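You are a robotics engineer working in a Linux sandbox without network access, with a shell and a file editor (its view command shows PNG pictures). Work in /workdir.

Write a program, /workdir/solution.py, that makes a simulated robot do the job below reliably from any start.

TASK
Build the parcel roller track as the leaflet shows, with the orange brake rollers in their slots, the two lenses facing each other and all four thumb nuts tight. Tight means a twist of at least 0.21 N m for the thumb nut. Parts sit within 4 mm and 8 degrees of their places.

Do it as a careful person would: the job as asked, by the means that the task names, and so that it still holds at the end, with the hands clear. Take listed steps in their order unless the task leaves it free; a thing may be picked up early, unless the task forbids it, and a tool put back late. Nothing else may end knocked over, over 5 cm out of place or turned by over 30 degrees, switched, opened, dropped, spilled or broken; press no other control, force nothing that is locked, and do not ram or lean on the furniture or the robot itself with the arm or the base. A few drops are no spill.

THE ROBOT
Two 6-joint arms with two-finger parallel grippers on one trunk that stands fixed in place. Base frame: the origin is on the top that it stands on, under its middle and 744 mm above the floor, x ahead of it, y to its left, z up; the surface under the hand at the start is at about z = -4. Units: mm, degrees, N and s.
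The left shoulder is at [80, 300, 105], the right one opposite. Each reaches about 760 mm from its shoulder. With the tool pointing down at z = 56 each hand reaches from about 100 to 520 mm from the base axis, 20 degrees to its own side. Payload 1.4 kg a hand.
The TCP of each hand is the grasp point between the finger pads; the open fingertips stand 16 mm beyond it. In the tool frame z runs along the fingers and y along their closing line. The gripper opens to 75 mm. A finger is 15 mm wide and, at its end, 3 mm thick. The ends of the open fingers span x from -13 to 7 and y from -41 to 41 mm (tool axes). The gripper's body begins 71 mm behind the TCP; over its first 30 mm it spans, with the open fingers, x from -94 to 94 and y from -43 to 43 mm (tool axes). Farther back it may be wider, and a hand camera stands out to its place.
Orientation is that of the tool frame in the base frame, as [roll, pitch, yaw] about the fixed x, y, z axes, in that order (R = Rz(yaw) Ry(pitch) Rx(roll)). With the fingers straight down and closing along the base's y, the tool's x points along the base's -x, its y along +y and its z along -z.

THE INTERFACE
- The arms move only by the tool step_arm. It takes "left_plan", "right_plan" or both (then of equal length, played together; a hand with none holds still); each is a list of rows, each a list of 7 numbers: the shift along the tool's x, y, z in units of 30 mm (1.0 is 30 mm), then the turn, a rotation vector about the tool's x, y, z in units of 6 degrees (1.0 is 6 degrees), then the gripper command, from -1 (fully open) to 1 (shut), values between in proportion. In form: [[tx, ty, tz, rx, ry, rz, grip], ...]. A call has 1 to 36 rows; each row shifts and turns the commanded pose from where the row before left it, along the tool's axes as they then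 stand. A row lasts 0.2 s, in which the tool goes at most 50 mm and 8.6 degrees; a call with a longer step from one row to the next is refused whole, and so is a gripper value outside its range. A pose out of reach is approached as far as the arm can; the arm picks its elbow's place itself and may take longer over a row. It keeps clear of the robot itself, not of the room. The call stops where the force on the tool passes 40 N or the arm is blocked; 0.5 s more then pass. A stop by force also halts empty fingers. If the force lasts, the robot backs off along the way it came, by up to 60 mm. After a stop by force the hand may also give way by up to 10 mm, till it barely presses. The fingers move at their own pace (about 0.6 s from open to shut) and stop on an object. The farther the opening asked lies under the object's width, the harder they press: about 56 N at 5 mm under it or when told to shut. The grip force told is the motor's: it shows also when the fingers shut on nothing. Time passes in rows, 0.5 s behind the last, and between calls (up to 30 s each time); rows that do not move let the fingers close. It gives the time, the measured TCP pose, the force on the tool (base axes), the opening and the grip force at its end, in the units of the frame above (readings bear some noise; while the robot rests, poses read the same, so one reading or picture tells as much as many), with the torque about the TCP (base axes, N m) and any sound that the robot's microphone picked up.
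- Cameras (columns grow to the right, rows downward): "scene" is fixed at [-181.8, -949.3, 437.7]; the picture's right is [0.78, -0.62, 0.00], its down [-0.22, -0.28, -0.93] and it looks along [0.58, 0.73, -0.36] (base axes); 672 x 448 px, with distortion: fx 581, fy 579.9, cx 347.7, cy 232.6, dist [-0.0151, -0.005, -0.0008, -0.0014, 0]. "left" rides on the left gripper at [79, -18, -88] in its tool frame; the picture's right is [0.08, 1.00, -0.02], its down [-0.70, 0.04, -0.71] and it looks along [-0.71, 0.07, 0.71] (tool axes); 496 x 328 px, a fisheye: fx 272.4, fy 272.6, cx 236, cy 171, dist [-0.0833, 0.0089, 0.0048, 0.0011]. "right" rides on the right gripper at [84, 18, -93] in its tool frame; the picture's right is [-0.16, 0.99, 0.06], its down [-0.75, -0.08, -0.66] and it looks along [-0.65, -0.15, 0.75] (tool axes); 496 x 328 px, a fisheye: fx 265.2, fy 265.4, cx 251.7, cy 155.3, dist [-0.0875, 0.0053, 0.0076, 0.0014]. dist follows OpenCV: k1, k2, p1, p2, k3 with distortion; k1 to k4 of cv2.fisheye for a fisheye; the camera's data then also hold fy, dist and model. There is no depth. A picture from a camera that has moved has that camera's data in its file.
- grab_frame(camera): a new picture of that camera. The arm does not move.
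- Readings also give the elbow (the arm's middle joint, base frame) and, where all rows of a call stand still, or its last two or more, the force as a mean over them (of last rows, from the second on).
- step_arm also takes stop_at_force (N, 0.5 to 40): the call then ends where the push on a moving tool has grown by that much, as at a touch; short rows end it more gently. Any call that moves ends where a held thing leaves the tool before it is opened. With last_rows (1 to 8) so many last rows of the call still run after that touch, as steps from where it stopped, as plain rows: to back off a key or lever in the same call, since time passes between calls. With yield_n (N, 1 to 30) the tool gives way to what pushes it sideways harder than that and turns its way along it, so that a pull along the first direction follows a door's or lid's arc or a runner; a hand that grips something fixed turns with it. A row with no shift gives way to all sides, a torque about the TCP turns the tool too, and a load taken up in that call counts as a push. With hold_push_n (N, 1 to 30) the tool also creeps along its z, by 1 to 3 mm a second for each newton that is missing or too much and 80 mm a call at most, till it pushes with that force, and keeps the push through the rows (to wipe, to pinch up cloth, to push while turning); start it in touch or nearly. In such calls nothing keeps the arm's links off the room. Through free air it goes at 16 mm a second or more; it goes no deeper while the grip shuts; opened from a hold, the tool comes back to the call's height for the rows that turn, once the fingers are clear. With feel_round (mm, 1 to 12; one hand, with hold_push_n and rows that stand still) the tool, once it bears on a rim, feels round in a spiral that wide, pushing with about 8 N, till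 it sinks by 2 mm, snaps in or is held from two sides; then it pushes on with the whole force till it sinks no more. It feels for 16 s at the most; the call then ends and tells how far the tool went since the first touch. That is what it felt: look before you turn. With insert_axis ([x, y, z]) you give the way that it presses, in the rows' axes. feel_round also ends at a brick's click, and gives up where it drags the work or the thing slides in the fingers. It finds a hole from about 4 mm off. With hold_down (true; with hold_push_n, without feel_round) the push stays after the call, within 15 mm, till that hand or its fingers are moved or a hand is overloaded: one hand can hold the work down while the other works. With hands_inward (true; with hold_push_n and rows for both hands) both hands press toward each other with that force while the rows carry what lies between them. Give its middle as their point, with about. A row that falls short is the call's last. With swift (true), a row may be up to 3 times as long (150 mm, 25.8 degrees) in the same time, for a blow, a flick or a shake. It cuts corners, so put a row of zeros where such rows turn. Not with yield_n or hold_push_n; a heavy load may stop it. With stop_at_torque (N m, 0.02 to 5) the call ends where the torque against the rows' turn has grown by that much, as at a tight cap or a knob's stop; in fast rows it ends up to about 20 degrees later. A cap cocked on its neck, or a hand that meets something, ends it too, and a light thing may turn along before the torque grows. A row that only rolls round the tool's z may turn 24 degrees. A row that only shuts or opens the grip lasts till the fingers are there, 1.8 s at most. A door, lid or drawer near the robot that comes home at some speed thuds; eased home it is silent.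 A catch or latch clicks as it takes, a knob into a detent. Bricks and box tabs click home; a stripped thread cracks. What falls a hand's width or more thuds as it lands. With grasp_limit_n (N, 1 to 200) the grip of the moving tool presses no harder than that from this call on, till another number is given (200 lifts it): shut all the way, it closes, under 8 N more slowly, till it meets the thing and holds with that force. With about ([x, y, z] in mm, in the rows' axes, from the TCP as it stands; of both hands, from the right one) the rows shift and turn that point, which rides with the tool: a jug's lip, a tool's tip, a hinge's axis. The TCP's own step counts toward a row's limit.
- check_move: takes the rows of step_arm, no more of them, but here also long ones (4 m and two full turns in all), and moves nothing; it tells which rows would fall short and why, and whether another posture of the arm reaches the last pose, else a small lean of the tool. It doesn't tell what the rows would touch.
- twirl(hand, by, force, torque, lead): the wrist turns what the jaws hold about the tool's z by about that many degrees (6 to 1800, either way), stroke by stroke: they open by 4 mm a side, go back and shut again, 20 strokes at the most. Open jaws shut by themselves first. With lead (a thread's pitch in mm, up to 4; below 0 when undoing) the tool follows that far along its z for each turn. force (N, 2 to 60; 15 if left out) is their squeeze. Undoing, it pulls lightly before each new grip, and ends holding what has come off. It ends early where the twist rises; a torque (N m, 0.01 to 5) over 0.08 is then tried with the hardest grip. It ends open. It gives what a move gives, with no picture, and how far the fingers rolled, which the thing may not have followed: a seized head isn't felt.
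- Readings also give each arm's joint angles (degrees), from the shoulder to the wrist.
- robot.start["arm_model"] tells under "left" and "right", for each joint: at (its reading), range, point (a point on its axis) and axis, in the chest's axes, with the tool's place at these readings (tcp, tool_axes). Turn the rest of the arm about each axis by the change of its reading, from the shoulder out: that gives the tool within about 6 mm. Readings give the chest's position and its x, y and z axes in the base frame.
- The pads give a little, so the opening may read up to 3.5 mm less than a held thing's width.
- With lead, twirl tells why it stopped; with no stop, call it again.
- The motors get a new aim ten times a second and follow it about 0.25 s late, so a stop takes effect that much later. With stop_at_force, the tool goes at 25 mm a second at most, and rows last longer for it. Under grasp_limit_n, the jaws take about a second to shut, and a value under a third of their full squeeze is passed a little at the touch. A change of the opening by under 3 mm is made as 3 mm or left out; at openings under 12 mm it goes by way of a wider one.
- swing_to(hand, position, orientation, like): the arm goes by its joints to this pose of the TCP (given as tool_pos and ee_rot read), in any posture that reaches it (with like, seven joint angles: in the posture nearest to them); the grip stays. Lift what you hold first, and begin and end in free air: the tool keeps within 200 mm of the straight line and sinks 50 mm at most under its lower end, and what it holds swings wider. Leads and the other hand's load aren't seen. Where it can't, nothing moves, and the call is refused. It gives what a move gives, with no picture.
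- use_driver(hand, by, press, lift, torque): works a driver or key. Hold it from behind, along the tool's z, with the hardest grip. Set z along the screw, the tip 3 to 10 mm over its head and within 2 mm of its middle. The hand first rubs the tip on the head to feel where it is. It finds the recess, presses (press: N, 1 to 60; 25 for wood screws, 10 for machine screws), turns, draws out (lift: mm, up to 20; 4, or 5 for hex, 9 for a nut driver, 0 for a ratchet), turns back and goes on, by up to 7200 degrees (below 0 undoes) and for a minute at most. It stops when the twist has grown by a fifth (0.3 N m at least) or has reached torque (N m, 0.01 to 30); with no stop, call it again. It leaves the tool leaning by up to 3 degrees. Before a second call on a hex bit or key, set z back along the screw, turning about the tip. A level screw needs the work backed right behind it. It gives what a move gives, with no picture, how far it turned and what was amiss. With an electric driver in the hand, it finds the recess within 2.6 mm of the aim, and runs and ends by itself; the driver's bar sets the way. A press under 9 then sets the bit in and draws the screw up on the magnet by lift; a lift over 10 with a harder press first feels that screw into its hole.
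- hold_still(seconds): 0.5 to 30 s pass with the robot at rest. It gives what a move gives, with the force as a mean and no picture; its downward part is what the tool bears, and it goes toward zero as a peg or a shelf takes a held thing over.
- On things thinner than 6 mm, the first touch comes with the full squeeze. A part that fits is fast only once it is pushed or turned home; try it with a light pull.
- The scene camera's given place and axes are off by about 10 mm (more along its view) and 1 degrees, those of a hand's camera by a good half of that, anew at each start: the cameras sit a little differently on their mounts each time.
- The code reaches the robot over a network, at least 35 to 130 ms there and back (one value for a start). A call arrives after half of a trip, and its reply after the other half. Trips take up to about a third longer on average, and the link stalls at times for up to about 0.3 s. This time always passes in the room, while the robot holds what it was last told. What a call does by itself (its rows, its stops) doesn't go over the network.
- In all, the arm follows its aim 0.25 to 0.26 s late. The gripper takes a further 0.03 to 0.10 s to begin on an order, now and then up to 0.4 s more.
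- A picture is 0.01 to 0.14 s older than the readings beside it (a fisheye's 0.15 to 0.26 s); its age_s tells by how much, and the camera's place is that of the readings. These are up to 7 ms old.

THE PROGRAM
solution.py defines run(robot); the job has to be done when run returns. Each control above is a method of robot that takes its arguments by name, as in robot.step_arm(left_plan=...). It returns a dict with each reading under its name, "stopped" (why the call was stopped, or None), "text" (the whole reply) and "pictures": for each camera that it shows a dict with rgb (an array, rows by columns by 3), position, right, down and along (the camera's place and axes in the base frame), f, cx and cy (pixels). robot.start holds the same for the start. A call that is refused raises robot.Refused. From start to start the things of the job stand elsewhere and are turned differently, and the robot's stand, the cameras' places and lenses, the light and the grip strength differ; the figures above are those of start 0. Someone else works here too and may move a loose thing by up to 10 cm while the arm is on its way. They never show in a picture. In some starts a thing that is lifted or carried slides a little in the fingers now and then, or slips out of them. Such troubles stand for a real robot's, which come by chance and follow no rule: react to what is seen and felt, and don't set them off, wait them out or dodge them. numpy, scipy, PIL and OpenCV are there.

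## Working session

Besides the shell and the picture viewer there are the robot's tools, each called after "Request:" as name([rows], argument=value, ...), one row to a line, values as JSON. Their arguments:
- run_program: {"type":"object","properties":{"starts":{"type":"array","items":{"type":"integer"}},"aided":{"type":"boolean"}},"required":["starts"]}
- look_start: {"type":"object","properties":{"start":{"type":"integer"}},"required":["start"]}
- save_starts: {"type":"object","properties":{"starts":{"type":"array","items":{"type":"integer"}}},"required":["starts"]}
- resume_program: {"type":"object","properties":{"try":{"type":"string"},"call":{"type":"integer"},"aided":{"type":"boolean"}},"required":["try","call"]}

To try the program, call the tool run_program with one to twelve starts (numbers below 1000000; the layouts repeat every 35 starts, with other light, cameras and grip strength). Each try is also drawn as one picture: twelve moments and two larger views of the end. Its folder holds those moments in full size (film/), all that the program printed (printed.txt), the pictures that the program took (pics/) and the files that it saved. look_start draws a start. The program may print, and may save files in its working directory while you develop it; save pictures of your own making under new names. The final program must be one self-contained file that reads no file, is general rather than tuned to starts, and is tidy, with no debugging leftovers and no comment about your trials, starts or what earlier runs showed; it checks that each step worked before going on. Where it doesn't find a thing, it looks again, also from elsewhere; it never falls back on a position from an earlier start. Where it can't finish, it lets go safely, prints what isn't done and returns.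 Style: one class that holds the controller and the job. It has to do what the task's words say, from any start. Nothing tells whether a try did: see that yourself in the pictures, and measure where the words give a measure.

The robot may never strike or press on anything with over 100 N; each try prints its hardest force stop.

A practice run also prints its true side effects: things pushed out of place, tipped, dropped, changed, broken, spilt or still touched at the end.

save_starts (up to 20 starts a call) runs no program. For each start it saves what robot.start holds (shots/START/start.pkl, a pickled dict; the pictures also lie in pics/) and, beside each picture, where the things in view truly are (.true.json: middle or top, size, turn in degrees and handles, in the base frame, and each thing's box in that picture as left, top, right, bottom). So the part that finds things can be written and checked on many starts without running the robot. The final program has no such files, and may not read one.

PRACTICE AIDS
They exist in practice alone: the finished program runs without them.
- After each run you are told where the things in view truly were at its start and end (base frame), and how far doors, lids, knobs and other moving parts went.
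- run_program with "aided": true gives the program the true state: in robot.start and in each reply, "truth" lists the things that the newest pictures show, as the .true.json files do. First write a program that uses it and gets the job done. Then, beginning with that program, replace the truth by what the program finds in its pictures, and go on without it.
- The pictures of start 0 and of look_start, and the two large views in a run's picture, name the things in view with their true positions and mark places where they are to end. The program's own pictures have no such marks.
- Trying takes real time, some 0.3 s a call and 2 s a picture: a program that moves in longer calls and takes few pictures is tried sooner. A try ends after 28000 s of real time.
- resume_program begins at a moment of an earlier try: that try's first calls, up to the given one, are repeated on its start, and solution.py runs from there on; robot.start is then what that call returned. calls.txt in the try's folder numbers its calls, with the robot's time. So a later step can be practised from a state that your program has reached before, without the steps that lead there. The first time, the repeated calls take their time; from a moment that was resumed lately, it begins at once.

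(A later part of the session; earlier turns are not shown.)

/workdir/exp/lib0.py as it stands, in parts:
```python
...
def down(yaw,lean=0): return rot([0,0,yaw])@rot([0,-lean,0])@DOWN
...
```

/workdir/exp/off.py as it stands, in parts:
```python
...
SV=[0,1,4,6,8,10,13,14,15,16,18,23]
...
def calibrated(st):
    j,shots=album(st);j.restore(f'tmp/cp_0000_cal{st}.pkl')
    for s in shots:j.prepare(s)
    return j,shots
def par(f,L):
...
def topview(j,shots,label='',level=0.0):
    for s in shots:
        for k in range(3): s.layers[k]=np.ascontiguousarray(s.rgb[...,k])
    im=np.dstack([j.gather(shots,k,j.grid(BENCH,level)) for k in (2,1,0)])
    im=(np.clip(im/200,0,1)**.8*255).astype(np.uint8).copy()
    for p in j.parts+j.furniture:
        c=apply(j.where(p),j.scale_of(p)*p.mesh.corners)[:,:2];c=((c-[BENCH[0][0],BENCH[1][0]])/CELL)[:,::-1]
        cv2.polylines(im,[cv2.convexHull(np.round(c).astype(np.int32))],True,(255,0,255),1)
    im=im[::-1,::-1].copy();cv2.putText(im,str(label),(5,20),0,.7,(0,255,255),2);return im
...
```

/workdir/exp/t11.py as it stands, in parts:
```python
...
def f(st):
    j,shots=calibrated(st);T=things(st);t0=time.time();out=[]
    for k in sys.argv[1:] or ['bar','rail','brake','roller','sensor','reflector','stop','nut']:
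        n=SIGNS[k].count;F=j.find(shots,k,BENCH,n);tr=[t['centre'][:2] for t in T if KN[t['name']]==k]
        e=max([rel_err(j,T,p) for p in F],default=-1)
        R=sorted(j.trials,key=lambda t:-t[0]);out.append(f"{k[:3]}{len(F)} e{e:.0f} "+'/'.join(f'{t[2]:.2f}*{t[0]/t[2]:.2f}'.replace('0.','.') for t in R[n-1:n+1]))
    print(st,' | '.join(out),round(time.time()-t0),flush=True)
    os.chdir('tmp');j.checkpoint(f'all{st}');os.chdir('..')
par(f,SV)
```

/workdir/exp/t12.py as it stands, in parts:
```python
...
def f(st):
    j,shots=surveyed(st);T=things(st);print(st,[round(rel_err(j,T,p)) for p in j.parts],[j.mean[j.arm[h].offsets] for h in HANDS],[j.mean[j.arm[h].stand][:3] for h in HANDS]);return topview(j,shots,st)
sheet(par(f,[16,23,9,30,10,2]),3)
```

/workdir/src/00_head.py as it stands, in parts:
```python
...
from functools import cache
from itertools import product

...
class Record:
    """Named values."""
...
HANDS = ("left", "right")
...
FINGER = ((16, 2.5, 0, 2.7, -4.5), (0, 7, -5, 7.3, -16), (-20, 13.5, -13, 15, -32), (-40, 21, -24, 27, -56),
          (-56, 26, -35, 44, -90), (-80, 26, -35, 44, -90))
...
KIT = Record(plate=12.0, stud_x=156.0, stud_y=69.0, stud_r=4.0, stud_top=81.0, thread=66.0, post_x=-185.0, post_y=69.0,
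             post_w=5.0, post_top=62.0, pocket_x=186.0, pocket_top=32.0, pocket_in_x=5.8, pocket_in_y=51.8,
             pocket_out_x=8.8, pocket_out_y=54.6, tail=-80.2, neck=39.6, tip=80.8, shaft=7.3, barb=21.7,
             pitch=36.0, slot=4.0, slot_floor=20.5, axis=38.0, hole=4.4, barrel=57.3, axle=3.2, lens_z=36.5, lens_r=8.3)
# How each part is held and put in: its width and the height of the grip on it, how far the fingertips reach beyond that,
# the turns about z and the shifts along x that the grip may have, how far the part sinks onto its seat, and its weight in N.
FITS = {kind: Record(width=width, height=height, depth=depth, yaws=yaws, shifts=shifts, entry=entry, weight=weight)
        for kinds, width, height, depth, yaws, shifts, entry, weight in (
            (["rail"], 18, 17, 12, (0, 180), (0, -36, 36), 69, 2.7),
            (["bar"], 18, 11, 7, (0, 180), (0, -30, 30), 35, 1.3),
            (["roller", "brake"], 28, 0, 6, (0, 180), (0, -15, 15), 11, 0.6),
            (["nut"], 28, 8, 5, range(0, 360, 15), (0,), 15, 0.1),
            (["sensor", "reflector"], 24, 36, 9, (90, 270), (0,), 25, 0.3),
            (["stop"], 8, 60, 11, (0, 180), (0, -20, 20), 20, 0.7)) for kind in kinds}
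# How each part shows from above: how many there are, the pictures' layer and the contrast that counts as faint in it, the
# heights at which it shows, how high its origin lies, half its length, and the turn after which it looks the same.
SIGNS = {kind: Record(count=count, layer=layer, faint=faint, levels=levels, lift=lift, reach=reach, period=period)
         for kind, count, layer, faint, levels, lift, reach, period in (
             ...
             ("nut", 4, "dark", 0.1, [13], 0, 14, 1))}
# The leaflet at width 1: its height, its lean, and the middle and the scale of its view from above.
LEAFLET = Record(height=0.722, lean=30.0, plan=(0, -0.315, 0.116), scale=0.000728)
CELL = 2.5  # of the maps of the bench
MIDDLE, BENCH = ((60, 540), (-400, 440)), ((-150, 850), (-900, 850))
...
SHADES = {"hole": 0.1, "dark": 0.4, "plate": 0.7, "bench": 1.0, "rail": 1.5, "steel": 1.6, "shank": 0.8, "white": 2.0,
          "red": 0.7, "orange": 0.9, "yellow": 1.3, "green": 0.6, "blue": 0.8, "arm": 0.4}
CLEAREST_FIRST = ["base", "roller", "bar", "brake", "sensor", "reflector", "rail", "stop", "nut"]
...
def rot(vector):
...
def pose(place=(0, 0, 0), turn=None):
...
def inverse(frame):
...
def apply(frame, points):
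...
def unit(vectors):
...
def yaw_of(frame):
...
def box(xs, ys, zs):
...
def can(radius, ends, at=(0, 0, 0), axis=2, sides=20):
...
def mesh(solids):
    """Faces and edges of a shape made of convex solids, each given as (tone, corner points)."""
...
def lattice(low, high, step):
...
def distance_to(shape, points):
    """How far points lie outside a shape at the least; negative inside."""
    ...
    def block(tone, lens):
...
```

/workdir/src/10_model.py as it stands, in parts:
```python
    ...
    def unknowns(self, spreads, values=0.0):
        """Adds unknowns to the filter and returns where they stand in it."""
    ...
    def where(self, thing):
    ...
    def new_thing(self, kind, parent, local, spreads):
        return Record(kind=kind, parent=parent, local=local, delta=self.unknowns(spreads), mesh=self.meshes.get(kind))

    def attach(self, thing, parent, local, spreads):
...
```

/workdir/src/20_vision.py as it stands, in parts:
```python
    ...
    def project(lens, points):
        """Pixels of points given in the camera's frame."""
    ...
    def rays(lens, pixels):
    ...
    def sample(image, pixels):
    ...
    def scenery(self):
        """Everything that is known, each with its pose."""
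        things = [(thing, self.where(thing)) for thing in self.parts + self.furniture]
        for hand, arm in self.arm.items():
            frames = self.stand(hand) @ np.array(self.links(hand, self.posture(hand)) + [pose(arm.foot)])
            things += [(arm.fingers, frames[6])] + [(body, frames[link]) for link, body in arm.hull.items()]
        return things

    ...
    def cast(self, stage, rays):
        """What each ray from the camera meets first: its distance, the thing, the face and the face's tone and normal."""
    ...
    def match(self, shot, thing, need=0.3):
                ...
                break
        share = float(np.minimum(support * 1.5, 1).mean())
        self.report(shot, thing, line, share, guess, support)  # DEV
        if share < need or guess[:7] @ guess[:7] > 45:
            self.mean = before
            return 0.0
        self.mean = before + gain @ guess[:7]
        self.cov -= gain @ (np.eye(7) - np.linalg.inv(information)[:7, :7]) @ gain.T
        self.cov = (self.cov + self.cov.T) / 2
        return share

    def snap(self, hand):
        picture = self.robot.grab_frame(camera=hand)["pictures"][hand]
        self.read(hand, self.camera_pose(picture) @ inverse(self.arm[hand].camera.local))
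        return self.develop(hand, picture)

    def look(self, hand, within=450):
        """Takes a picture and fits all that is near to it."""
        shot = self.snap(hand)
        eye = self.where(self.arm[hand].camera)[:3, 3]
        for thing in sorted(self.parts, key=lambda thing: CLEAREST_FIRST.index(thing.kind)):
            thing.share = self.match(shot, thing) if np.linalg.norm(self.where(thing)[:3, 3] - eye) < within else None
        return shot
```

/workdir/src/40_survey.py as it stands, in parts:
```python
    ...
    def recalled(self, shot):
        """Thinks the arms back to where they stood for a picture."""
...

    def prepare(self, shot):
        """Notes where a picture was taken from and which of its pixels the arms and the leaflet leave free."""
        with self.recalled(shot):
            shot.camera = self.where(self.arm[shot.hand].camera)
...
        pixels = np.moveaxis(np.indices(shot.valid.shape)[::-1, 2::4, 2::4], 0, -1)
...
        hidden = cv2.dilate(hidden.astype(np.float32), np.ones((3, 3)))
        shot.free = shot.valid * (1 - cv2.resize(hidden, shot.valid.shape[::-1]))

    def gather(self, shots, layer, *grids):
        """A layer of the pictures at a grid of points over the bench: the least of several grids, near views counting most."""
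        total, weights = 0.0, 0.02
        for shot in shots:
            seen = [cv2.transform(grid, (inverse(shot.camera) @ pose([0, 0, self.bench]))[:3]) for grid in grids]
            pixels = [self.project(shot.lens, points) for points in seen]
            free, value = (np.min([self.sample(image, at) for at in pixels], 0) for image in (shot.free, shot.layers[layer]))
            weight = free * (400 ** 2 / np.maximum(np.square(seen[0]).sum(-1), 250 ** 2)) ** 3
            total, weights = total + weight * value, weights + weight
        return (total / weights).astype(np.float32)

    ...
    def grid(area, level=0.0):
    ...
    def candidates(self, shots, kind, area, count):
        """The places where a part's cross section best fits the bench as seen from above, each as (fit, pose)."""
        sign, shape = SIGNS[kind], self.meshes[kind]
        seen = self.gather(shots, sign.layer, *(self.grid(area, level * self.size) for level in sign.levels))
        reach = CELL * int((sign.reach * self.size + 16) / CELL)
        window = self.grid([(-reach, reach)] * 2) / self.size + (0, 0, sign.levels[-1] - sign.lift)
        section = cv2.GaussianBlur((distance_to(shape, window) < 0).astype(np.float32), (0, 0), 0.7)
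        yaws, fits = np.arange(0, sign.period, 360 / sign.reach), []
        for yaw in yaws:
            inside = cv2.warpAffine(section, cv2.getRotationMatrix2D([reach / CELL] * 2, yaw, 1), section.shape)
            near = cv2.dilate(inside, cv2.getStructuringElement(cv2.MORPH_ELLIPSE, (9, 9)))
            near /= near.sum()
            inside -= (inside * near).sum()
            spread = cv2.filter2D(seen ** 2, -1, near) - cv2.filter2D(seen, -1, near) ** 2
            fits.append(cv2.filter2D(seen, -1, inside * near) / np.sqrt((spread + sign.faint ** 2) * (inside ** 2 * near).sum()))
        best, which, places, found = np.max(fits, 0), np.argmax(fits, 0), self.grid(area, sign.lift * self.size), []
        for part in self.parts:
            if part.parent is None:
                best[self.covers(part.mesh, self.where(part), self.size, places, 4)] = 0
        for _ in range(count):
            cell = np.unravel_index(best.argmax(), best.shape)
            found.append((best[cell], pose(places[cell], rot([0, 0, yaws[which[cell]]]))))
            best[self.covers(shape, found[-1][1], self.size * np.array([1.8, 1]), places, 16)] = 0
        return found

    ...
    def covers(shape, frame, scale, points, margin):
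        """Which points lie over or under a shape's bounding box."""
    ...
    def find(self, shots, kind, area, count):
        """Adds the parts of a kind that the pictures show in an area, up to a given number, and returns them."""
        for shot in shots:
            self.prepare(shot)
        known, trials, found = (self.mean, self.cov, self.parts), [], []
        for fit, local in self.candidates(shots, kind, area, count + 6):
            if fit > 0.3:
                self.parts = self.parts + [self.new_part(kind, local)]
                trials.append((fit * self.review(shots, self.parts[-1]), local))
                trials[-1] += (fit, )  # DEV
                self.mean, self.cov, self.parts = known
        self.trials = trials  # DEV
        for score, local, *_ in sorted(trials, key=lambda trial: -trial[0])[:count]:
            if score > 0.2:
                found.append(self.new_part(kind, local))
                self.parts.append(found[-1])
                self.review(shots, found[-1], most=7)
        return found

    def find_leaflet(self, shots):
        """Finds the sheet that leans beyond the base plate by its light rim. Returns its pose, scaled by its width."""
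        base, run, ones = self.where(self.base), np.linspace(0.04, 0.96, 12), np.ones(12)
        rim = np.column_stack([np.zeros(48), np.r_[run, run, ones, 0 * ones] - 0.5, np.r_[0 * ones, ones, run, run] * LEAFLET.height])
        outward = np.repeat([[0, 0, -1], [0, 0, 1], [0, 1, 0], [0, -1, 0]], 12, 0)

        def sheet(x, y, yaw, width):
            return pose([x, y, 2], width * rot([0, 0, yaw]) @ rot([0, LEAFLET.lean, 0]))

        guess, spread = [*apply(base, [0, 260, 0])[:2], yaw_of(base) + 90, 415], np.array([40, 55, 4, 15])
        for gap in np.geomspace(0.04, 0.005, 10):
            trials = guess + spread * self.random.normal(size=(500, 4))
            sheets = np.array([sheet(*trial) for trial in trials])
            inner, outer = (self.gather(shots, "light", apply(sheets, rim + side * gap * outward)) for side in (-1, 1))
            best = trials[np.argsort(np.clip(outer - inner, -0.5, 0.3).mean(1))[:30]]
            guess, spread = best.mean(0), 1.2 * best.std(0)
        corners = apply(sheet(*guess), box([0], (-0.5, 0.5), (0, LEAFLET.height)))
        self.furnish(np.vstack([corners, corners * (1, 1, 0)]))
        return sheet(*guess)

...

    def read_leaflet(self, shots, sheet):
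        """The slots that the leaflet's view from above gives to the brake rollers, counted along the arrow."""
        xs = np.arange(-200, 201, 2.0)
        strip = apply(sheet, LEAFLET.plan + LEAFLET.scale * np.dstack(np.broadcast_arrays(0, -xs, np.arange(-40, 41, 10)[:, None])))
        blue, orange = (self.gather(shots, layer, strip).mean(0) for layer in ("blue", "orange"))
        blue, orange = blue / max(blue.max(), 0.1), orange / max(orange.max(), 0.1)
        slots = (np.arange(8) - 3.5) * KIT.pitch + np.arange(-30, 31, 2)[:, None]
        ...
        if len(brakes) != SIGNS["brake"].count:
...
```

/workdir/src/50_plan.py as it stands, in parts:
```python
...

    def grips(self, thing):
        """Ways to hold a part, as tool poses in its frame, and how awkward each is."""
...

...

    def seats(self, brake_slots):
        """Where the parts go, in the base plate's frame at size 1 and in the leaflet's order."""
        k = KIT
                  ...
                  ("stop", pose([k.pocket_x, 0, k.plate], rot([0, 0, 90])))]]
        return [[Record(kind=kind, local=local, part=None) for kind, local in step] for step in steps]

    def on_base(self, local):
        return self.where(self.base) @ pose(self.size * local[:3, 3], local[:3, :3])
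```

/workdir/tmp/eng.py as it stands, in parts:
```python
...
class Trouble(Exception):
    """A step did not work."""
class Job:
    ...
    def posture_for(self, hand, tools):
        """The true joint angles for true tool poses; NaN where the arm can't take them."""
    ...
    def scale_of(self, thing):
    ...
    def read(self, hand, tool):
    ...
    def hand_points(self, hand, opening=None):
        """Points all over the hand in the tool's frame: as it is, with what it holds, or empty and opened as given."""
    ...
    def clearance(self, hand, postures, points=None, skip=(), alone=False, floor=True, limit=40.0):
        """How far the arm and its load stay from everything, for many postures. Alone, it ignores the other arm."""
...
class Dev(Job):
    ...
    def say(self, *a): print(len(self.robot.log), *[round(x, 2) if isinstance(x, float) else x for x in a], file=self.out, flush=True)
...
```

View /workdir/tmp/a.png

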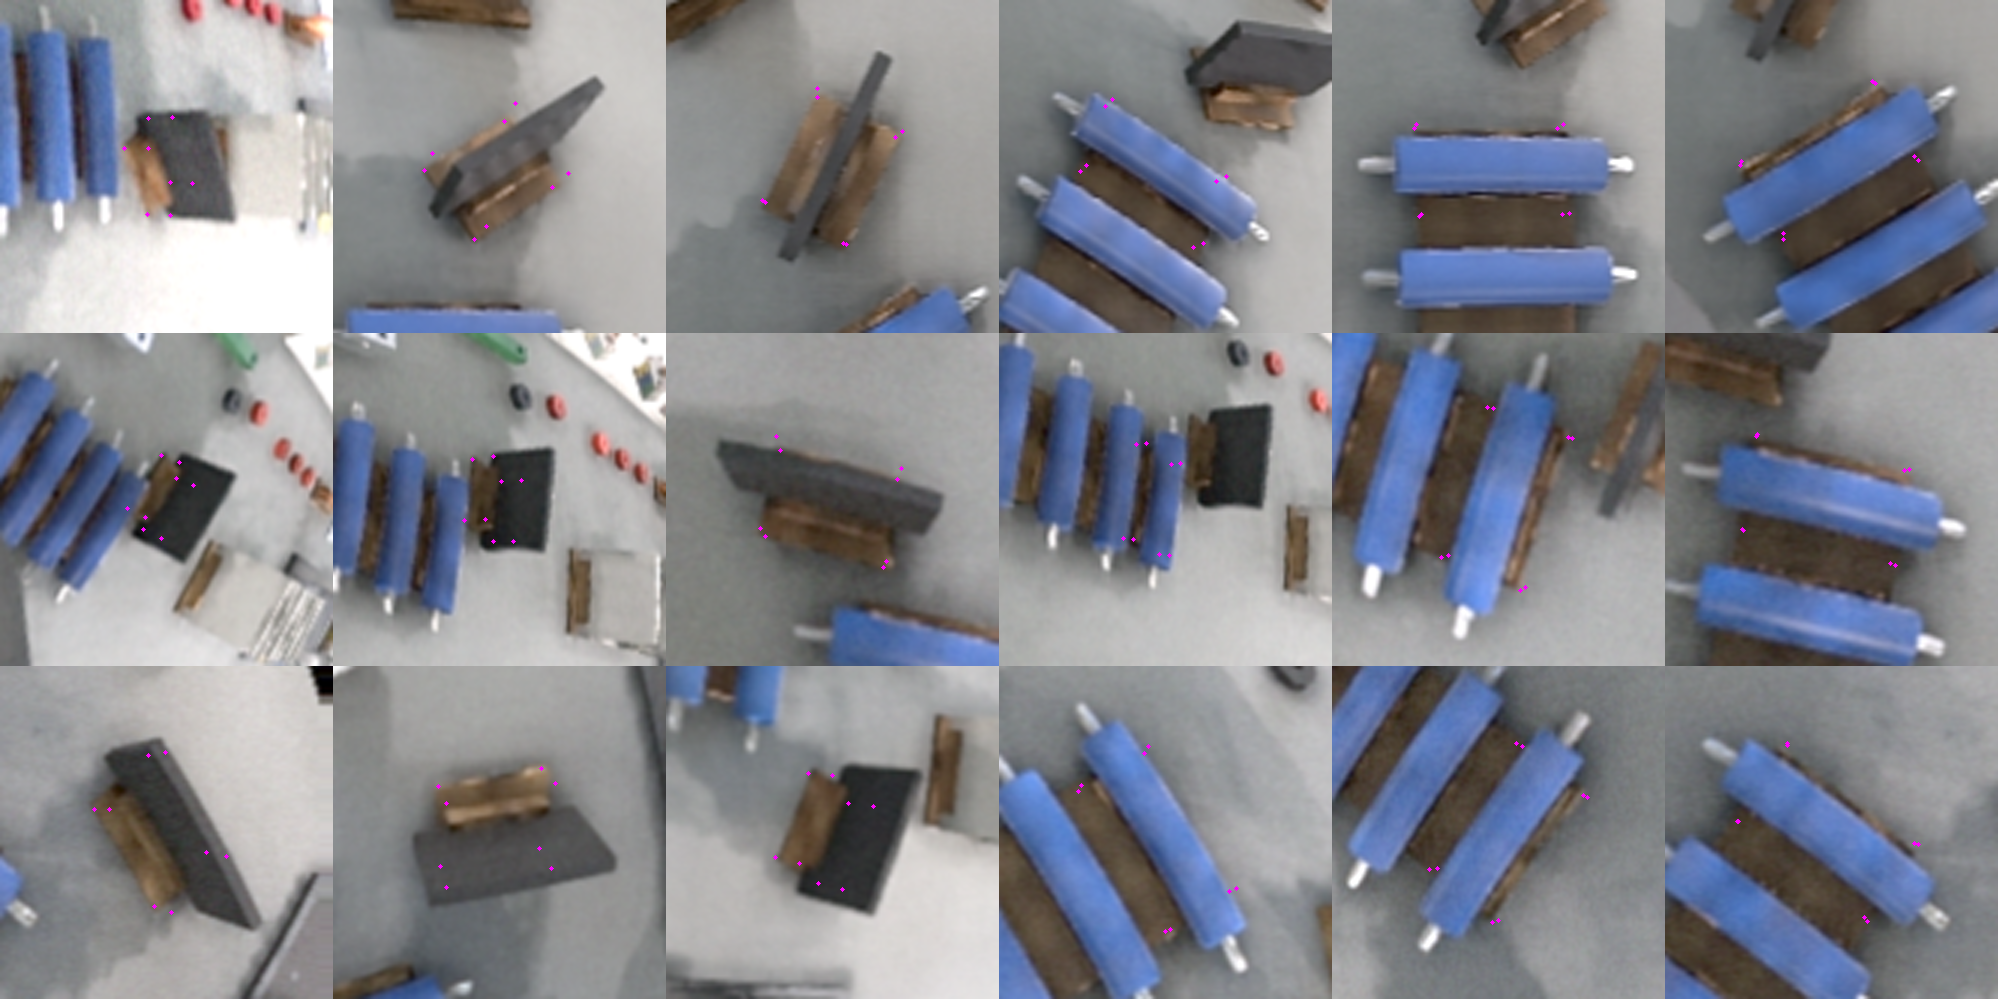

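```bash
cd /workdir; python3 - <<'E'
s=open('src/00_head.py').read()
s=s.replace("# The leaflet at width 1","""RACKS = {"roller": (44, 24, 9), "brake": (44, 24, 9), "stop": (33, 24, 27)}  # half length, half width and height
BLOCKS = ("sensor", "reflector")
# The leaflet at width 1""")
open('src/00_head.py','w').write(s)

s=open('src/10_model.py').read()
s=s.replace("""        return Record(kind=kind, parent=parent, local=local, delta=self.unknowns(spreads), mesh=self.meshes.get(kind))
""","""        return Record(kind=kind, parent=parent, local=local, delta=self.unknowns(spreads), mesh=self.meshes.get(kind),
                      share=None, sides=np.zeros(4))
""")
open('src/10_model.py','w').write(s)

s=open('src/20_vision.py').read()
s=s.replace("""        self.cov = (self.cov + self.cov.T) / 2
        return share
""",'''        self.cov = (self.cov + self.cov.T) / 2
        if thing.kind in BLOCKS and share > 0.5:
            self.weigh_sides(shot, thing)
        return share

    def weigh_sides(self, shot, block):
        """Gathers evidence on which side of the sensor or the reflector bears the lens: there it lacks the body's colour."""
        stage, frame = self.stage(shot), inverse(self.where(self.arm[shot.hand].camera)) @ self.where(block)
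        for side in range(4):
            face = frame @ pose(turn=rot([0, 0, 90 * side]))
            points = apply(face, self.size * box([12], (-2.5, 2.5), (KIT.lens_z - 2, KIT.lens_z + 2, 14, 20)))
            pixels, depths = self.project(shot.lens, points)[None], np.linalg.norm(points, axis=1)
            breadth = -unit(points[0]) @ face[:3, 0] * 2 * KIT.lens_r * shot.lens.focal[0] / depths[0]
            if self.sample(shot.valid, pixels).min() > 0.99 and (self.cast(stage, unit(points)).depth > depths - 4).all():
                lens, body = self.sample(shot.chroma, pixels).reshape(2, 2, 2).mean((0, 2))
                block.sides[side] += np.clip(breadth / 5 - 0.8, 0, 2) * np.clip(2.6 - 4 * lens / (body + 1), -1, 1)
''')
open('src/20_vision.py','w').write(s)

s=open('src/40_survey.py').read()
s=s.replace("""        for part in self.parts:
            if part.parent is None:
                best[self.covers(part.mesh, self.where(part), self.size, places, 4)] = 0
""","""        if kind == "stop":
            best *= np.minimum(0.6 + 5 * cv2.blur(self.gather(shots, "orange", places), (17, 17)), 1)
        for part in self.parts:
            if part.parent is None:
                best[self.covers(part.mesh, self.where(part), self.size, places, 4)] = 0
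""").replace("if score > 0.2:","if score > 0.12:")
a=s.index("    def find_leaflet");b=s.index("    def read_leaflet")
s=s[:a]+'''    def find_leaflet(self, shots, near):
        """Finds a leaning sheet by its light rim, near a pose. Returns its pose scaled by its width, or None."""
        run, ones = np.linspace(0.04, 0.96, 12), np.ones(12)
        rim = np.column_stack([np.zeros(48), np.r_[run, run, ones, 0 * ones] - 0.5, np.r_[0 * ones, ones, run, run] * LEAFLET.height])
        outward = np.repeat([[0, 0, -1], [0, 0, 1], [0, 1, 0], [0, -1, 0]], 12, 0)

        def sheet(x, y, yaw, width):
            return pose([x, y, 2], width * rot([0, 0, yaw]) @ rot([0, LEAFLET.lean, 0]))

        guess, spread = [*near[:2, 3], yaw_of(near), 415], np.array([40, 55, 4, 15])
        for gap in np.geomspace(0.04, 0.005, 10):
            trials = guess + spread * self.random.normal(size=(500, 4))
            sheets = np.array([sheet(*trial) for trial in trials])
            inner, outer = (self.gather(shots, "bright", apply(sheets, rim + side * gap * outward)) for side in (-1, 1))
            contrasts = np.clip(inner - outer, -0.3, 0.5).mean(1)
            best = trials[np.argsort(-contrasts)[:30]]
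            guess, spread = best.mean(0), 1.2 * best.std(0)
        self.say("leaflet", guess, contrasts.max())  # DEV
        if contrasts.max() < 0.08:
            return None
        corners = apply(sheet(*guess), box([0], (-0.5, 0.5), (0, LEAFLET.height)))
        self.furnish(np.vstack([corners, corners * (1, 1, 0)]))
        return sheet(*guess)

    def furnish(self, corners, tone="arm"):
        self.furniture.append(Record(kind=tone, parent=None, mesh=mesh([(tone, corners)])))

    def find_leaflets(self, shots):
        """Maps the robot's mast, the leaflet beyond the base plate and any that stands next to it. Returns the first."""
        self.furniture = []
        self.furnish(np.vstack([can(60, (0, 120), sides=8), box((-250, -30), (-30, 30), [500])]))
        self.prepare(shots)
        sheet = self.find_leaflet(shots, self.where(self.base) @ pose([0, 260, 0], rot([0, 0, 90])))
        if sheet is None:
            raise Trouble("the leaflet isn't seen")
        self.find_leaflet(shots, pose(-800 * unit(sheet[:3, 1])) @ sheet)
        return sheet

    def find_racks(self, shots):
        """Maps the racks under the kit's parts. Any other wood is a rack of other work, whose parts may stand tall."""
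        self.prepare(shots)
        places = self.grid(BENCH, 15.0)
        wood = cv2.blur(self.gather(shots, "orange", places), (3, 3)) > 0.15
        for part in self.parts:
            frame = self.where(part)
            wood[self.covers(part.mesh, frame, self.size, places, 35)] = False
            if part.kind in RACKS:
                (x, y, z), frame[2, 3] = RACKS[part.kind], 0
                self.furnish(apply(frame, self.size * box((-x, x), (-y, y), (0, z))), "wood")
        count, labels = cv2.connectedComponents(wood.astype(np.uint8))
        for patch in (places[labels == label][:, :2] for label in range(1, count)):
            if len(patch) * CELL ** 2 > 600:
                corners = cv2.boxPoints(cv2.minAreaRect(patch.astype(np.float32)))
                self.furnish(np.vstack([box((x - 4, x + 4), (y - 4, y + 4), (0, 125)) for x, y in corners]), "wood")

'''+s[b:]
a=s.index("    def prepare");b=s.index("    def gather")
s=s[:a]+'''    def prepare(self, shots):
        """Notes where the pictures were taken from and which of their pixels the robot and the leaflets leave free."""
        for shot in shots:
            with self.recalled(shot):
                shot.camera = self.where(self.arm[shot.hand].camera)
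                blinds = [(thing, frame) for thing, frame in self.stage(shot) if thing.kind == "arm"]
            pixels = np.moveaxis(np.indices(shot.valid.shape)[::-1, 2::4, 2::4], 0, -1)
            hidden = self.cast(blinds, self.rays(shot.lens, pixels).reshape(-1, 3)).thing.reshape(pixels.shape[:2]) >= 0
            hidden = cv2.dilate(hidden.astype(np.float32), np.ones((3, 3)))
            shot.free = shot.valid * (1 - cv2.resize(hidden, shot.valid.shape[::-1]))

'''+s[b:]
s=s.replace("""        for shot in shots:
            self.prepare(shot)
            shot.fit""","""        self.prepare(shots)
        for shot in shots:
            shot.fit""").replace("""        for shot in shots:
            self.prepare(shot)
""","""        self.prepare(shots)
""")
open('src/40_survey.py','w').write(s)
s=open('src/20_vision.py').read()
s=s.replace("things = [(thing, self.where(thing)) for thing in self.parts + self.furniture]","things = [(part, self.where(part)) for part in self.parts]\n        things += [(thing, pose([0, 0, self.bench])) for thing in self.furniture]")
open('src/20_vision.py','w').write(s)
s=open('src/00_head.py').read()
s=s.replace('"blue": 0.8, "arm": 0.4}','"blue": 0.8, "wood": 0.6, "arm": 0.4}')
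open('src/00_head.py','w').write(s)
s=open('exp/off.py').read()
s=s.replace("for s in shots:j.prepare(s)","j.prepare(shots)").replace("for p in j.parts+j.furniture:\n        c=apply(j.where(p),","for p,F in j.scenery():\n        if p.parent in HANDS: continue\n        c=apply(F,")
open('exp/off.py','w').write(s)
s=open('exp/t11.py').read()
s=s.replace("out=[]\n","out=[];j.find_leaflets(shots)\n").replace("['bar','rail','brake','roller'","['rail','bar','roller','brake'").replace("    os.chdir('tmp')","    j.find_racks(shots);os.chdir('tmp')").replace("par(f,SV)","    return topview(j,shots,st)\nsheet(par(f,SV),3)")
open('exp/t11.py','w').write(s)
E
OMP_NUM_THREADS=1 python3 exp/t11.py
```

```text
0 leaflet [ 559.69 -132.66   -1.62  396.16] 0.24238855
0 leaflet [481.08  -2.84   4.16 441.75] 0.4073011
0 leaflet [ 560.5  -911.69   -1.94  389.98] 0.17121704
0 leaflet [ 530.04 -835.6     3.17  446.24] 0.19809897
1 rai2 e2 .81*.71/.48*.38 | bar2 e2 .80*.68 | rol6 e1 .88*.81 | bra2 e1 .72*.88 | sen1 e2 .76*.80 | ref1 e2 .81*.63/.32*.30 | sto1 e0 .74*.73/.37*.33 | nut4 e-1 .81*.85/.64*.38 33
0 rai2 e3 .89*.73/.71*.35 | bar2 e3 .83*.76 | rol6 e4 .88*.83 | bra2 e4 .68*.90/.34*.48 | sen1 e5 .84*.75 | ref1 e5 .82*.70 | sto1 e6 .70*.65/.40*.43 | nut4 e-1 .65*.86/.58*.40 34
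0 leaflet [ 538.6  -171.86   -4.88  422.31] 0.32466352
0 leaflet [ 490.53 -963.63   -4.79  421.34] 0.20216183
0 leaflet [577.37 -51.18   0.22 411.27] 0.31274801
0 leaflet [ 584.81 -814.01    0.24  409.54] 0.21410187
4 rai2 e2 .78*.78/.49*.49 | bar2 e2 .82*.61 | rol6 e3 .90*.81 | bra2 e2 .72*.93/.31*.21 | sen1 e1 .84*.86 | ref1 e3 .85*.70/.35*.34 | sto1 e4 .37*.85/.32*.37 | nut4 e-1 .78*.80/.56*.35 31
6 rai2 e2 .82*.68/.60*.43 | bar2 e4 .86*.60 | rol6 e2 .88*.86 | bra2 e1 .71*.90/.35*.30 | sen1 e2 .75*.77 | ref1 e0 .79*.77/.51*.26 | sto1 e2 .66*.64/.35*.43 | nut4 e-1 .82*.79/.64*.40 35
0 leaflet [542.69 -81.23  -5.87 398.64] 0.33100748
0 leaflet [ 430.35 -884.18   -8.83  398.97] 0.18249102
0 leaflet [560.55  82.69  12.18 383.34] 0.22846258
0 leaflet [ 775.77 -703.12   14.35  379.11] 0.11202658
8 rai2 e4 .72*.71/.46*.31 | bar2 e6 .82*.65 | rol6 e8 .89*.80 | bra2 e7 .73*.92 | sen1 e7 .69*.75 | ref1 e10 .81*.75/.32*.15 | sto1 e7 .65*.66/.30*.46 | nut4 e-1 .80*.80/.65*.34 30
10 rai2 e4 .75*.71/.39*.27 | bar2 e4 .74*.68 | rol6 e7 .85*.66 | bra2 e5 .72*.85/.35*.42 | sen1 e3 .70*.69 | ref1 e-1 .74*.62/.31*.26 | sto1 e8 .55*.62/.33*.32 | nut4 e1003 .67*.70/.70*.54 31
0 leaflet [512.3  275.11  -1.25 434.67] 0.3371581
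0 leaflet [ 558.73 -621.93    1.53  398.76] 0.2052754
0 leaflet [ 534.75 -102.54  -17.78  413.77] 0.22467399
0 leaflet [ 350.24 -870.12  -13.71  422.15] 0.14836647
13 rai2 e2 .76*.73/.55*.31 | bar2 e3 .82*.67 | rol6 e5 .88*.72 | bra2 e3 .79*.85/.55*.37 | sen1 e3 .81*.84 | ref1 e4 .76*.63/.51*.23 | sto1 e6 .74*.68/.33*.39 | nut4 e-1 .83*.79/.74*.36 33
14 rai2 e4 .78*.73/.43*.34 | bar2 e5 .78*.59 | rol6 e5 .86*.87 | bra2 e4 .75*.92 | sen1 e3 .86*.77 | ref1 e5 .81*.67/.52*.31 | sto1 e5 .59*.71/.64*.34 | nut4 e-1 .72*.77/.79*.39 33
0 leaflet [ 482.11 -238.21  -10.38  436.91] 0.43765983
0 leaflet [  346.5  -1023.89   -11.85   431.39] 0.1977282
0 leaflet [474.07  99.86   6.49 435.  ] 0.33224368
0 leaflet [ 596.63 -745.36    5.57  427.47] 0.17495394
15 rai2 e4 .74*.71/.56*.34 | bar2 e3 .80*.59 | rol6 e5 .87*.76 | bra2 e5 .75*.87 | sen1 e6 .81*.75 | ref1 e3 .82*.63 | sto1 e3 .57*.66/.40*.53 | nut4 e-1 .66*.78/.61*.32 37
16 rai2 e3 .85*.70/.55*.44 | bar2 e4 .82*.65 | rol6 e6 .86*.80 | bra2 e3 .72*.85/.49*.26 | sen1 e5 .73*.76 | ref1 e4 .76*.64/.39*.18 | sto1 e6 .62*.73/.38*.42 | nut4 e-1 .66*.65/.60*.27 33
0 leaflet [500.67 366.32  11.48 379.94] 0.41846195
0 leaflet [ 642.37 -495.31    9.19  377.51] 0.2503645
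0 leaflet [566.14 -30.8  -17.01 440.5 ] 0.32767656
0 leaflet [ 367.15 -824.4   -15.99  435.99] 0.1876842
18 rai2 e7 .77*.75/.40*.41 | bar2 e8 .84*.65 | rol6 e11 .86*.80/.35*.00 | bra2 e9 .66*.82/.46*.40 | sen1 e9 .87*.78/.32*.00 | ref1 e12 .85*.68/.56*.09 | sto1 e13 .36*.54/.39*.36 | nut4 e-1 .82*.76/.65*.38 35
23 rai2 e2 .75*.65/.38*.56 | bar2 e3 .74*.42 | rol6 e5 .87*.75/.32*.08 | bra2 e4 .71*.87/.40*.35 | sen1 e5 .85*.77 | ref1 e4 .77*.65/.45*.24 | sto1 e5 .58*.62/.37*.32 | nut4 e-1 .78*.81/.60*.45 43
```

View /workdir/tmp/a.png

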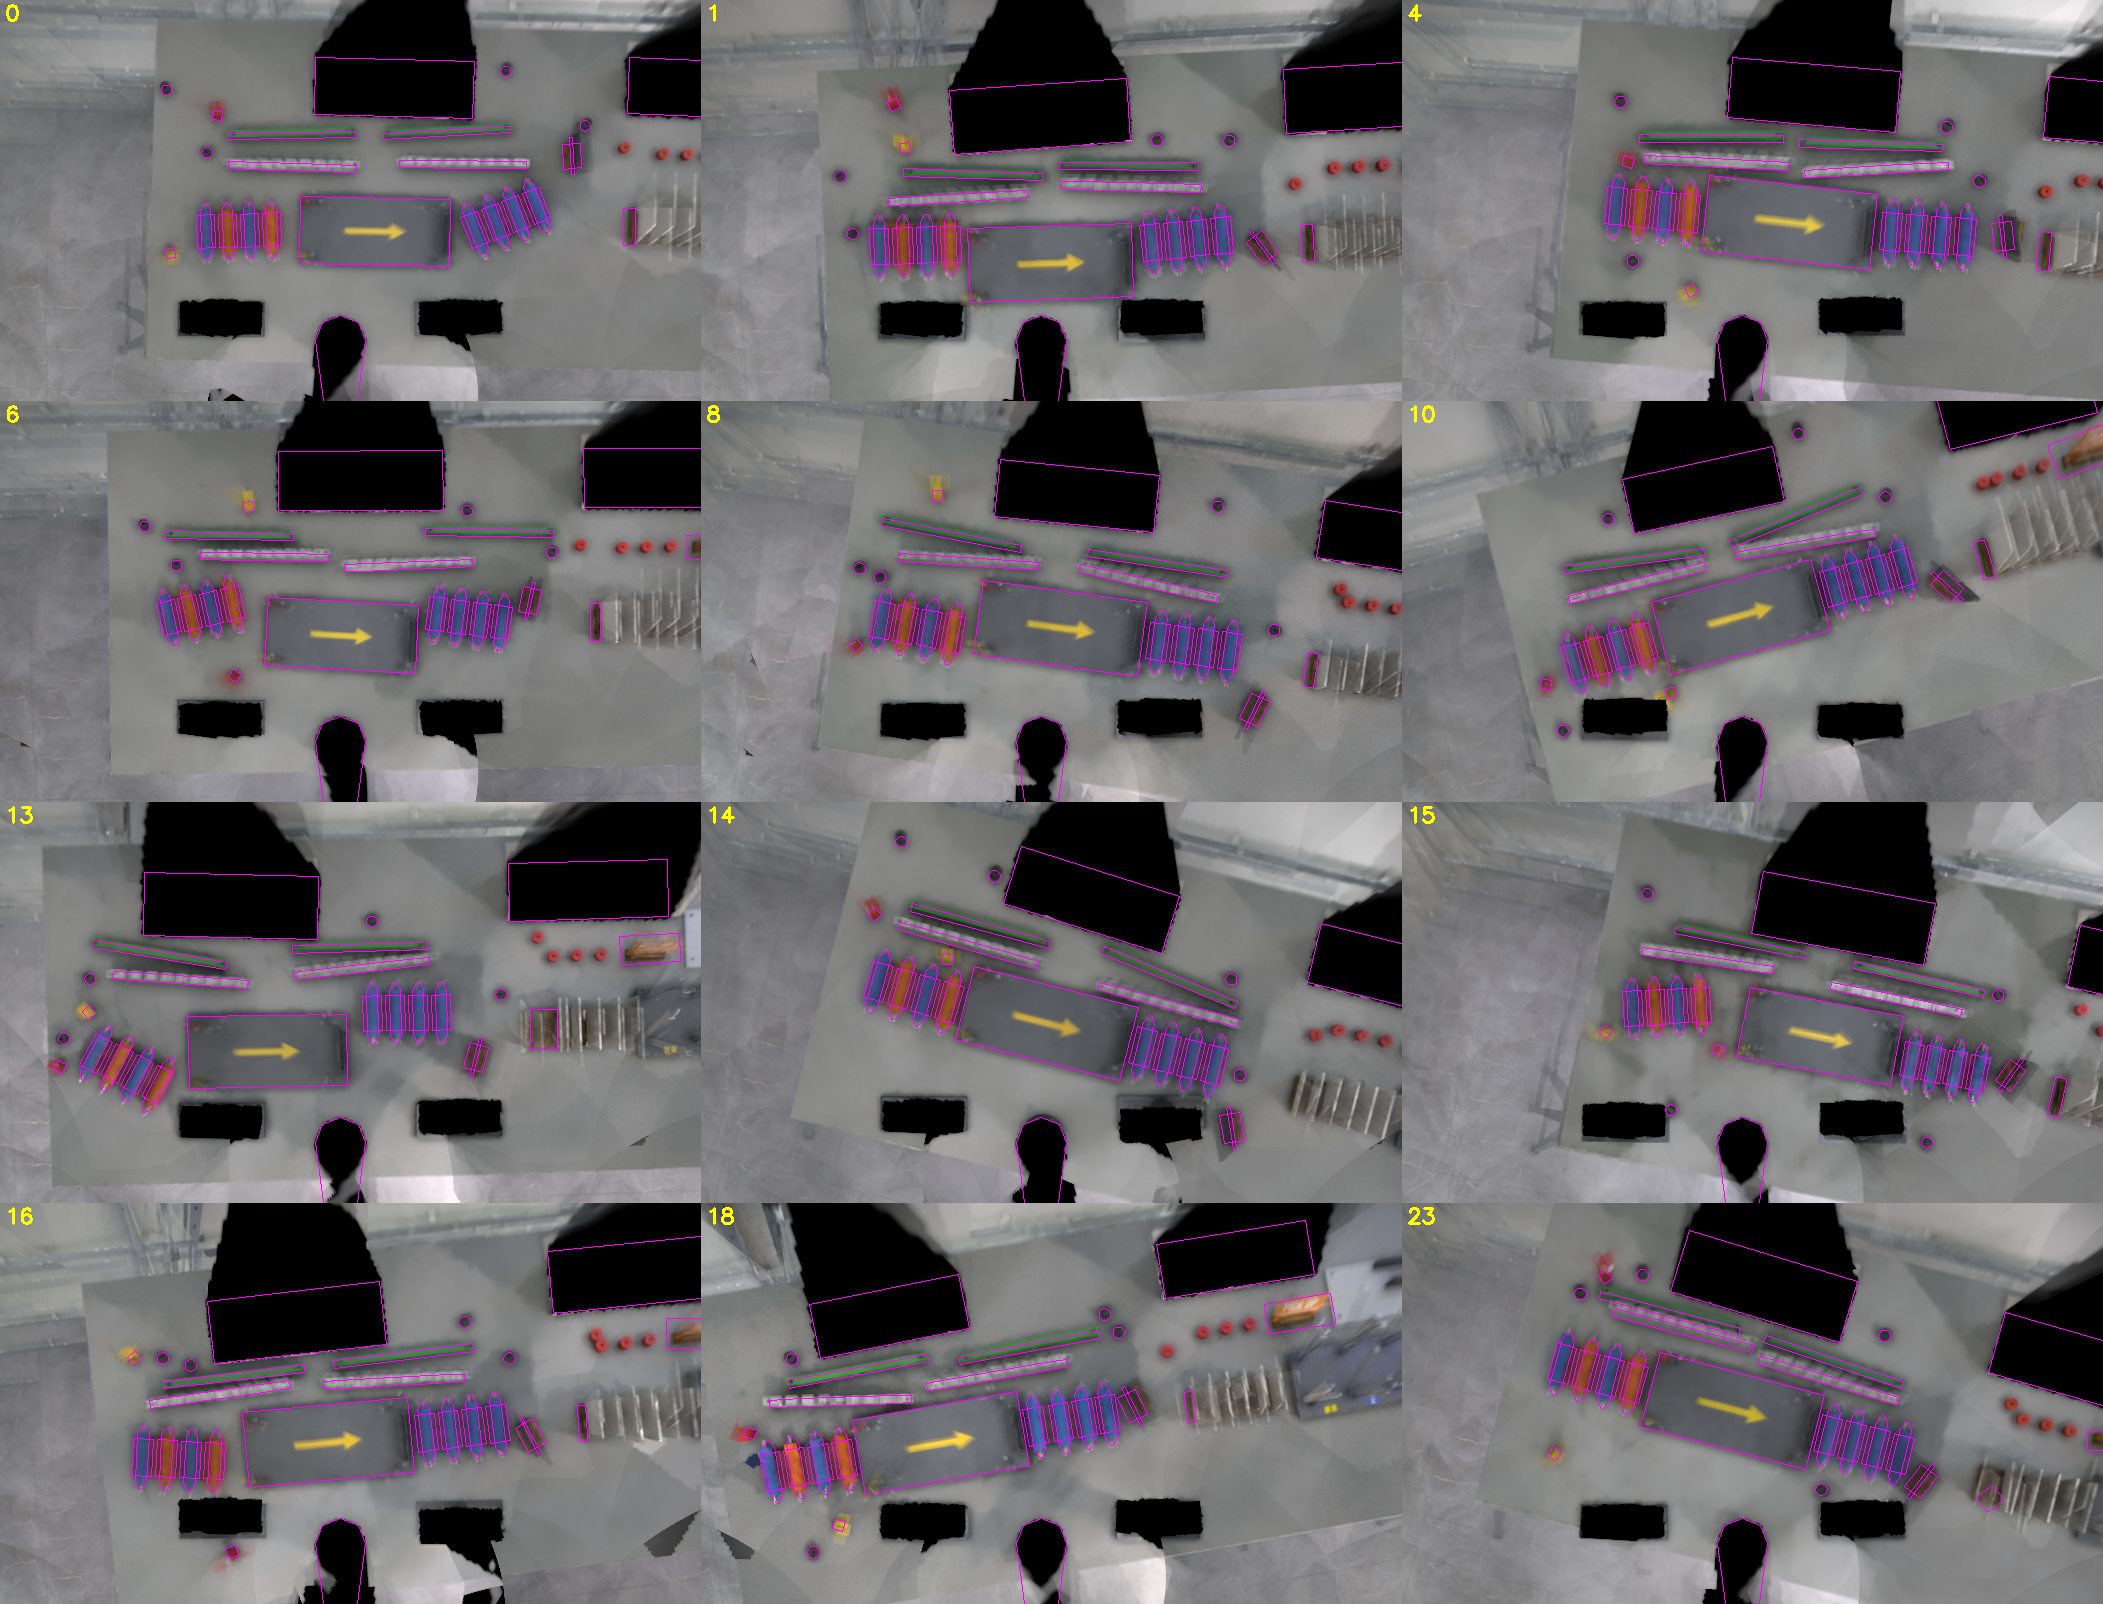

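```bash
cd /workdir; python3 - <<'E'
s=open('src/40_survey.py').read()
a=s.index("        count, labels = cv2.connectedComponents");b=s.index("    def read_leaflet")
s=s[:a]+'''        count, labels = cv2.connectedComponents(wood.astype(np.uint8))
        along = pose(turn=rot([0, 0, yaw_of(sheet)]))
        for patch in (apply(inverse(along), places[labels == label]) for label in range(1, count)):
            if len(patch) * CELL ** 2 > 400:
                self.furnish(apply(along, box(*zip(patch.min(0) - (22, 100, 15), patch.max(0) + (22, 0, 110)))), "wood")

'''+s[b:]
s=s.replace("def find_racks(self, shots)","def find_racks(self, shots, sheet)").replace("(3, 3)) > 0.15","(3, 3)) > 0.09")
open('src/40_survey.py','w').write(s)

s=open('src/00_head.py').read()
a=s.index("# How each part is held");b=s.index("# How each part shows")
s=s[:a]+'''# How each part is held and put in: its width and the height of the grip on it, how far the fingertips reach beyond that,
# the grip's turns about z and shifts along x, the turns about z and about x that leave the part the same, how far it sinks
# onto its seat, and its weight in N.
FITS = {kind: Record(width=width, height=height, depth=depth, sides=sides, shifts=shifts, yaws=yaws, spins=spins, entry=entry,
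                     weight=weight)
        for kinds, width, height, depth, sides, shifts, yaws, spins, entry, weight in (
            (["rail"], 18, 17, 12, [0], (0, -36, 36), (0, 180), [0], 69, 2.7),
            (["bar"], 18, 11, 7, [0], (0, -30, 30), (0, 180), [0], 35, 1.3),
            (["roller", "brake"], 28, 0, 6, [0], (0, -15, 15), (0, 180), (0, -10, 10, -20, 20), 11, 0.6),
            (["nut"], 27.5, 9, 5, [0], [0], range(0, 360, 15), [0], 15, 0.1),
            (["sensor", "reflector"], 24, 36, 9, (90, 270), [0], [0], [0], 25, 0.3),
            (["stop"], 8, 60, 11, [0], (0, -20, 20), (0, 180), [0], 20, 0.7)) for kind in kinds}
'''+s[b:]
open('src/00_head.py','w').write(s)

s=open('src/50_plan.py').read()
a=s.index("    def grips");b=s.index("    def seats")
s=s[:a]+'''    def grips(self, kind):
        """Ways to hold a part, as tool poses in its frame, and how awkward each is."""
        fit, grips, costs = FITS[kind], [], []
        for side, shift, tilt in product(fit.sides, fit.shifts, range(-54, 55, 6)):
            turn = rot([0, 0, side]) @ rot([0, 180 + tilt, 0])
            grips.append(pose(self.size * np.array([shift, 0, fit.height]), turn) @ pose([0, 0, fit.depth - FINGER[0][0]]))
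            costs.append((tilt / 22) ** 2 + (shift / 18) ** 2)
        return np.array(grips), np.array(costs)

    def variants(self, kind, taking=False, loose=False):
        """Turns that leave a part the same, and their costs. When it is taken, the closing fingers may also square it a little."""
        fit, turns, costs = FITS[kind], [], []
        axis = np.array([kind in ("rail", "bar"), 0, 1.5 * (kind in BLOCKS)])
        skews = (0, -7, 7, -14, 14) if taking and axis.any() else [0]
        middle = pose([0, 0, fit.height * self.size])
        for yaw, spin, skew in product((0, 90) if loose and kind in BLOCKS else fit.yaws, fit.spins, skews):
            turns.append(middle @ pose(turn=rot([0, 0, yaw]) @ rot(skew * axis + [spin, 0, 0])) @ inverse(middle))
            costs.append((spin / 10) ** 2 + (skew / 6) ** 2)
        return np.array(turns), np.array(costs)

    def room(self, hand, part, tools, opening):
        """The gap that an open hand has at tool poses and on the way up from them."""
        points, lifts = self.hand_points(hand, opening), np.array([pose([0, 0, lift]) for lift in (0, 20)])
        postures = self.posture_for(hand, lifts[:, None] @ tools).reshape(-1, 6)
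        gaps = self.clearance(hand, postures, points, skip=[part], alone=True, floor=False, limit=12).reshape(2, -1).min(0)
        heights = apply(tools, points)[..., 2] - self.bench - np.minimum(0.12 * np.linalg.norm(points - (0, 0, 16), axis=1), 8)
        return np.where(heights.min(1) > -1, gaps, -1)

    def effort(self, hand, part, tools, rise, spare):
        """How near the arm comes to its limits and to other things at tool poses and above them; infinite where it can't."""
        leeway = np.minimum(*(self.leeway(hand, self.posture_for(hand, pose([0, 0, lift]) @ tools)) for lift in (0, rise)))
        costs, able = np.full(leeway.shape, np.inf), leeway > 1
        if able.any():
            gaps = self.room(hand, part, tools[able], FITS[part.kind].width * self.size + spare)
            costs[able] = 7 * np.exp(-leeway[able] / 4) + np.where(gaps > 0, 7 * np.exp(-gaps / 4), np.inf)
        return costs

    def ways(self, part, frame, rise=30.0, spare=8.0, **manner):
        """For each hand and grip, the least cost of holding a part at a pose, and the variant of the pose that has it."""
        turns, extra = self.variants(part.kind, **manner)
        tools = frame @ turns[:, None] @ self.grips(part.kind)[0]
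        costs = np.array([self.effort(hand, part, tools, rise, spare) for hand in HANDS]) + extra[:, None]
        return Record(costs=costs.min(1), turns=turns[costs.argmin(1)])

    def ways_in(self, part, seat):
        return self.ways(part, self.seat_pose(seat), FITS[part.kind].entry * self.size + 15, 3)

    def transfer(self, kind, take, put):
        """The best hand and grip for both taking a part and putting it down."""
        grips, awkward = self.grips(kind)
        costs = take.costs + put.costs + awkward
        best = np.unravel_index(costs.argmin(), costs.shape)
        return Record(cost=costs[best], hand=HANDS[best[0]], grip=grips[best[1]], take=take.turns[best], put=put.turns[best])

    def spots(self, part):
        """Bare places on the bench, among the kit's own, where a part can be set down."""
        others = [(thing, frame) for thing, frame in self.scenery() if thing is not part]
        points = self.size * lattice(part.mesh.low, part.mesh.high, 20)
        for _ in range(3000):
            place = self.random.dirichlet(np.full(len(self.extent), 0.2)) @ self.extent
            yaw = yaw_of(self.where(self.base)) + self.random.normal(0, 8 if part.kind in ("rail", "bar") else 90)
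            spot = Record(parent=None, local=pose([*place, -part.mesh.low[2] * self.size], rot([0, 0, yaw])))
            there = apply(self.seat_pose(spot), points)
            if place[0] > 110 and all(distance_to(thing.mesh, apply(inverse(frame), there) / self.scale_of(thing)).min() > 25
                                      for thing, frame in others):
                yield spot

    def relay(self, part, put, limit):
        """The best place to set a part down and take it anew, with the transfer that brings it there; None over a given cost."""
        take, best = self.ways(part, self.where(part), taking=True, loose=True), None
        for spot in islice(self.spots(part), 30):
            there = self.ways(part, self.seat_pose(spot))
            if part.kind in BLOCKS:
                direct = self.ways(part, self.where(part), taking=True)
            first = self.transfer(part.kind, take, there)
            cost = first.cost + self.transfer(part.kind, there, put).cost
            if cost < limit:
                limit, best = cost, (spot, first)
        return best

'''+s[b:]
s=s.replace("Record(kind=kind, local=local, part=None)","Record(kind=kind, parent=self.base, local=local, part=None)")
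a=s.index("    def on_base")
s=s[:a]+'''    def seat_pose(self, seat):
        if seat.parent is None:
            return pose([0, 0, self.bench]) @ seat.local
        return self.where(seat.parent) @ pose(self.size * seat.local[:3, 3], seat.local[:3, :3])
'''
open('src/50_plan.py','w').write(s)
E
sed -i 's/from itertools import product/from itertools import islice, product/' src/00_head.py
```

```text
(no output)
```

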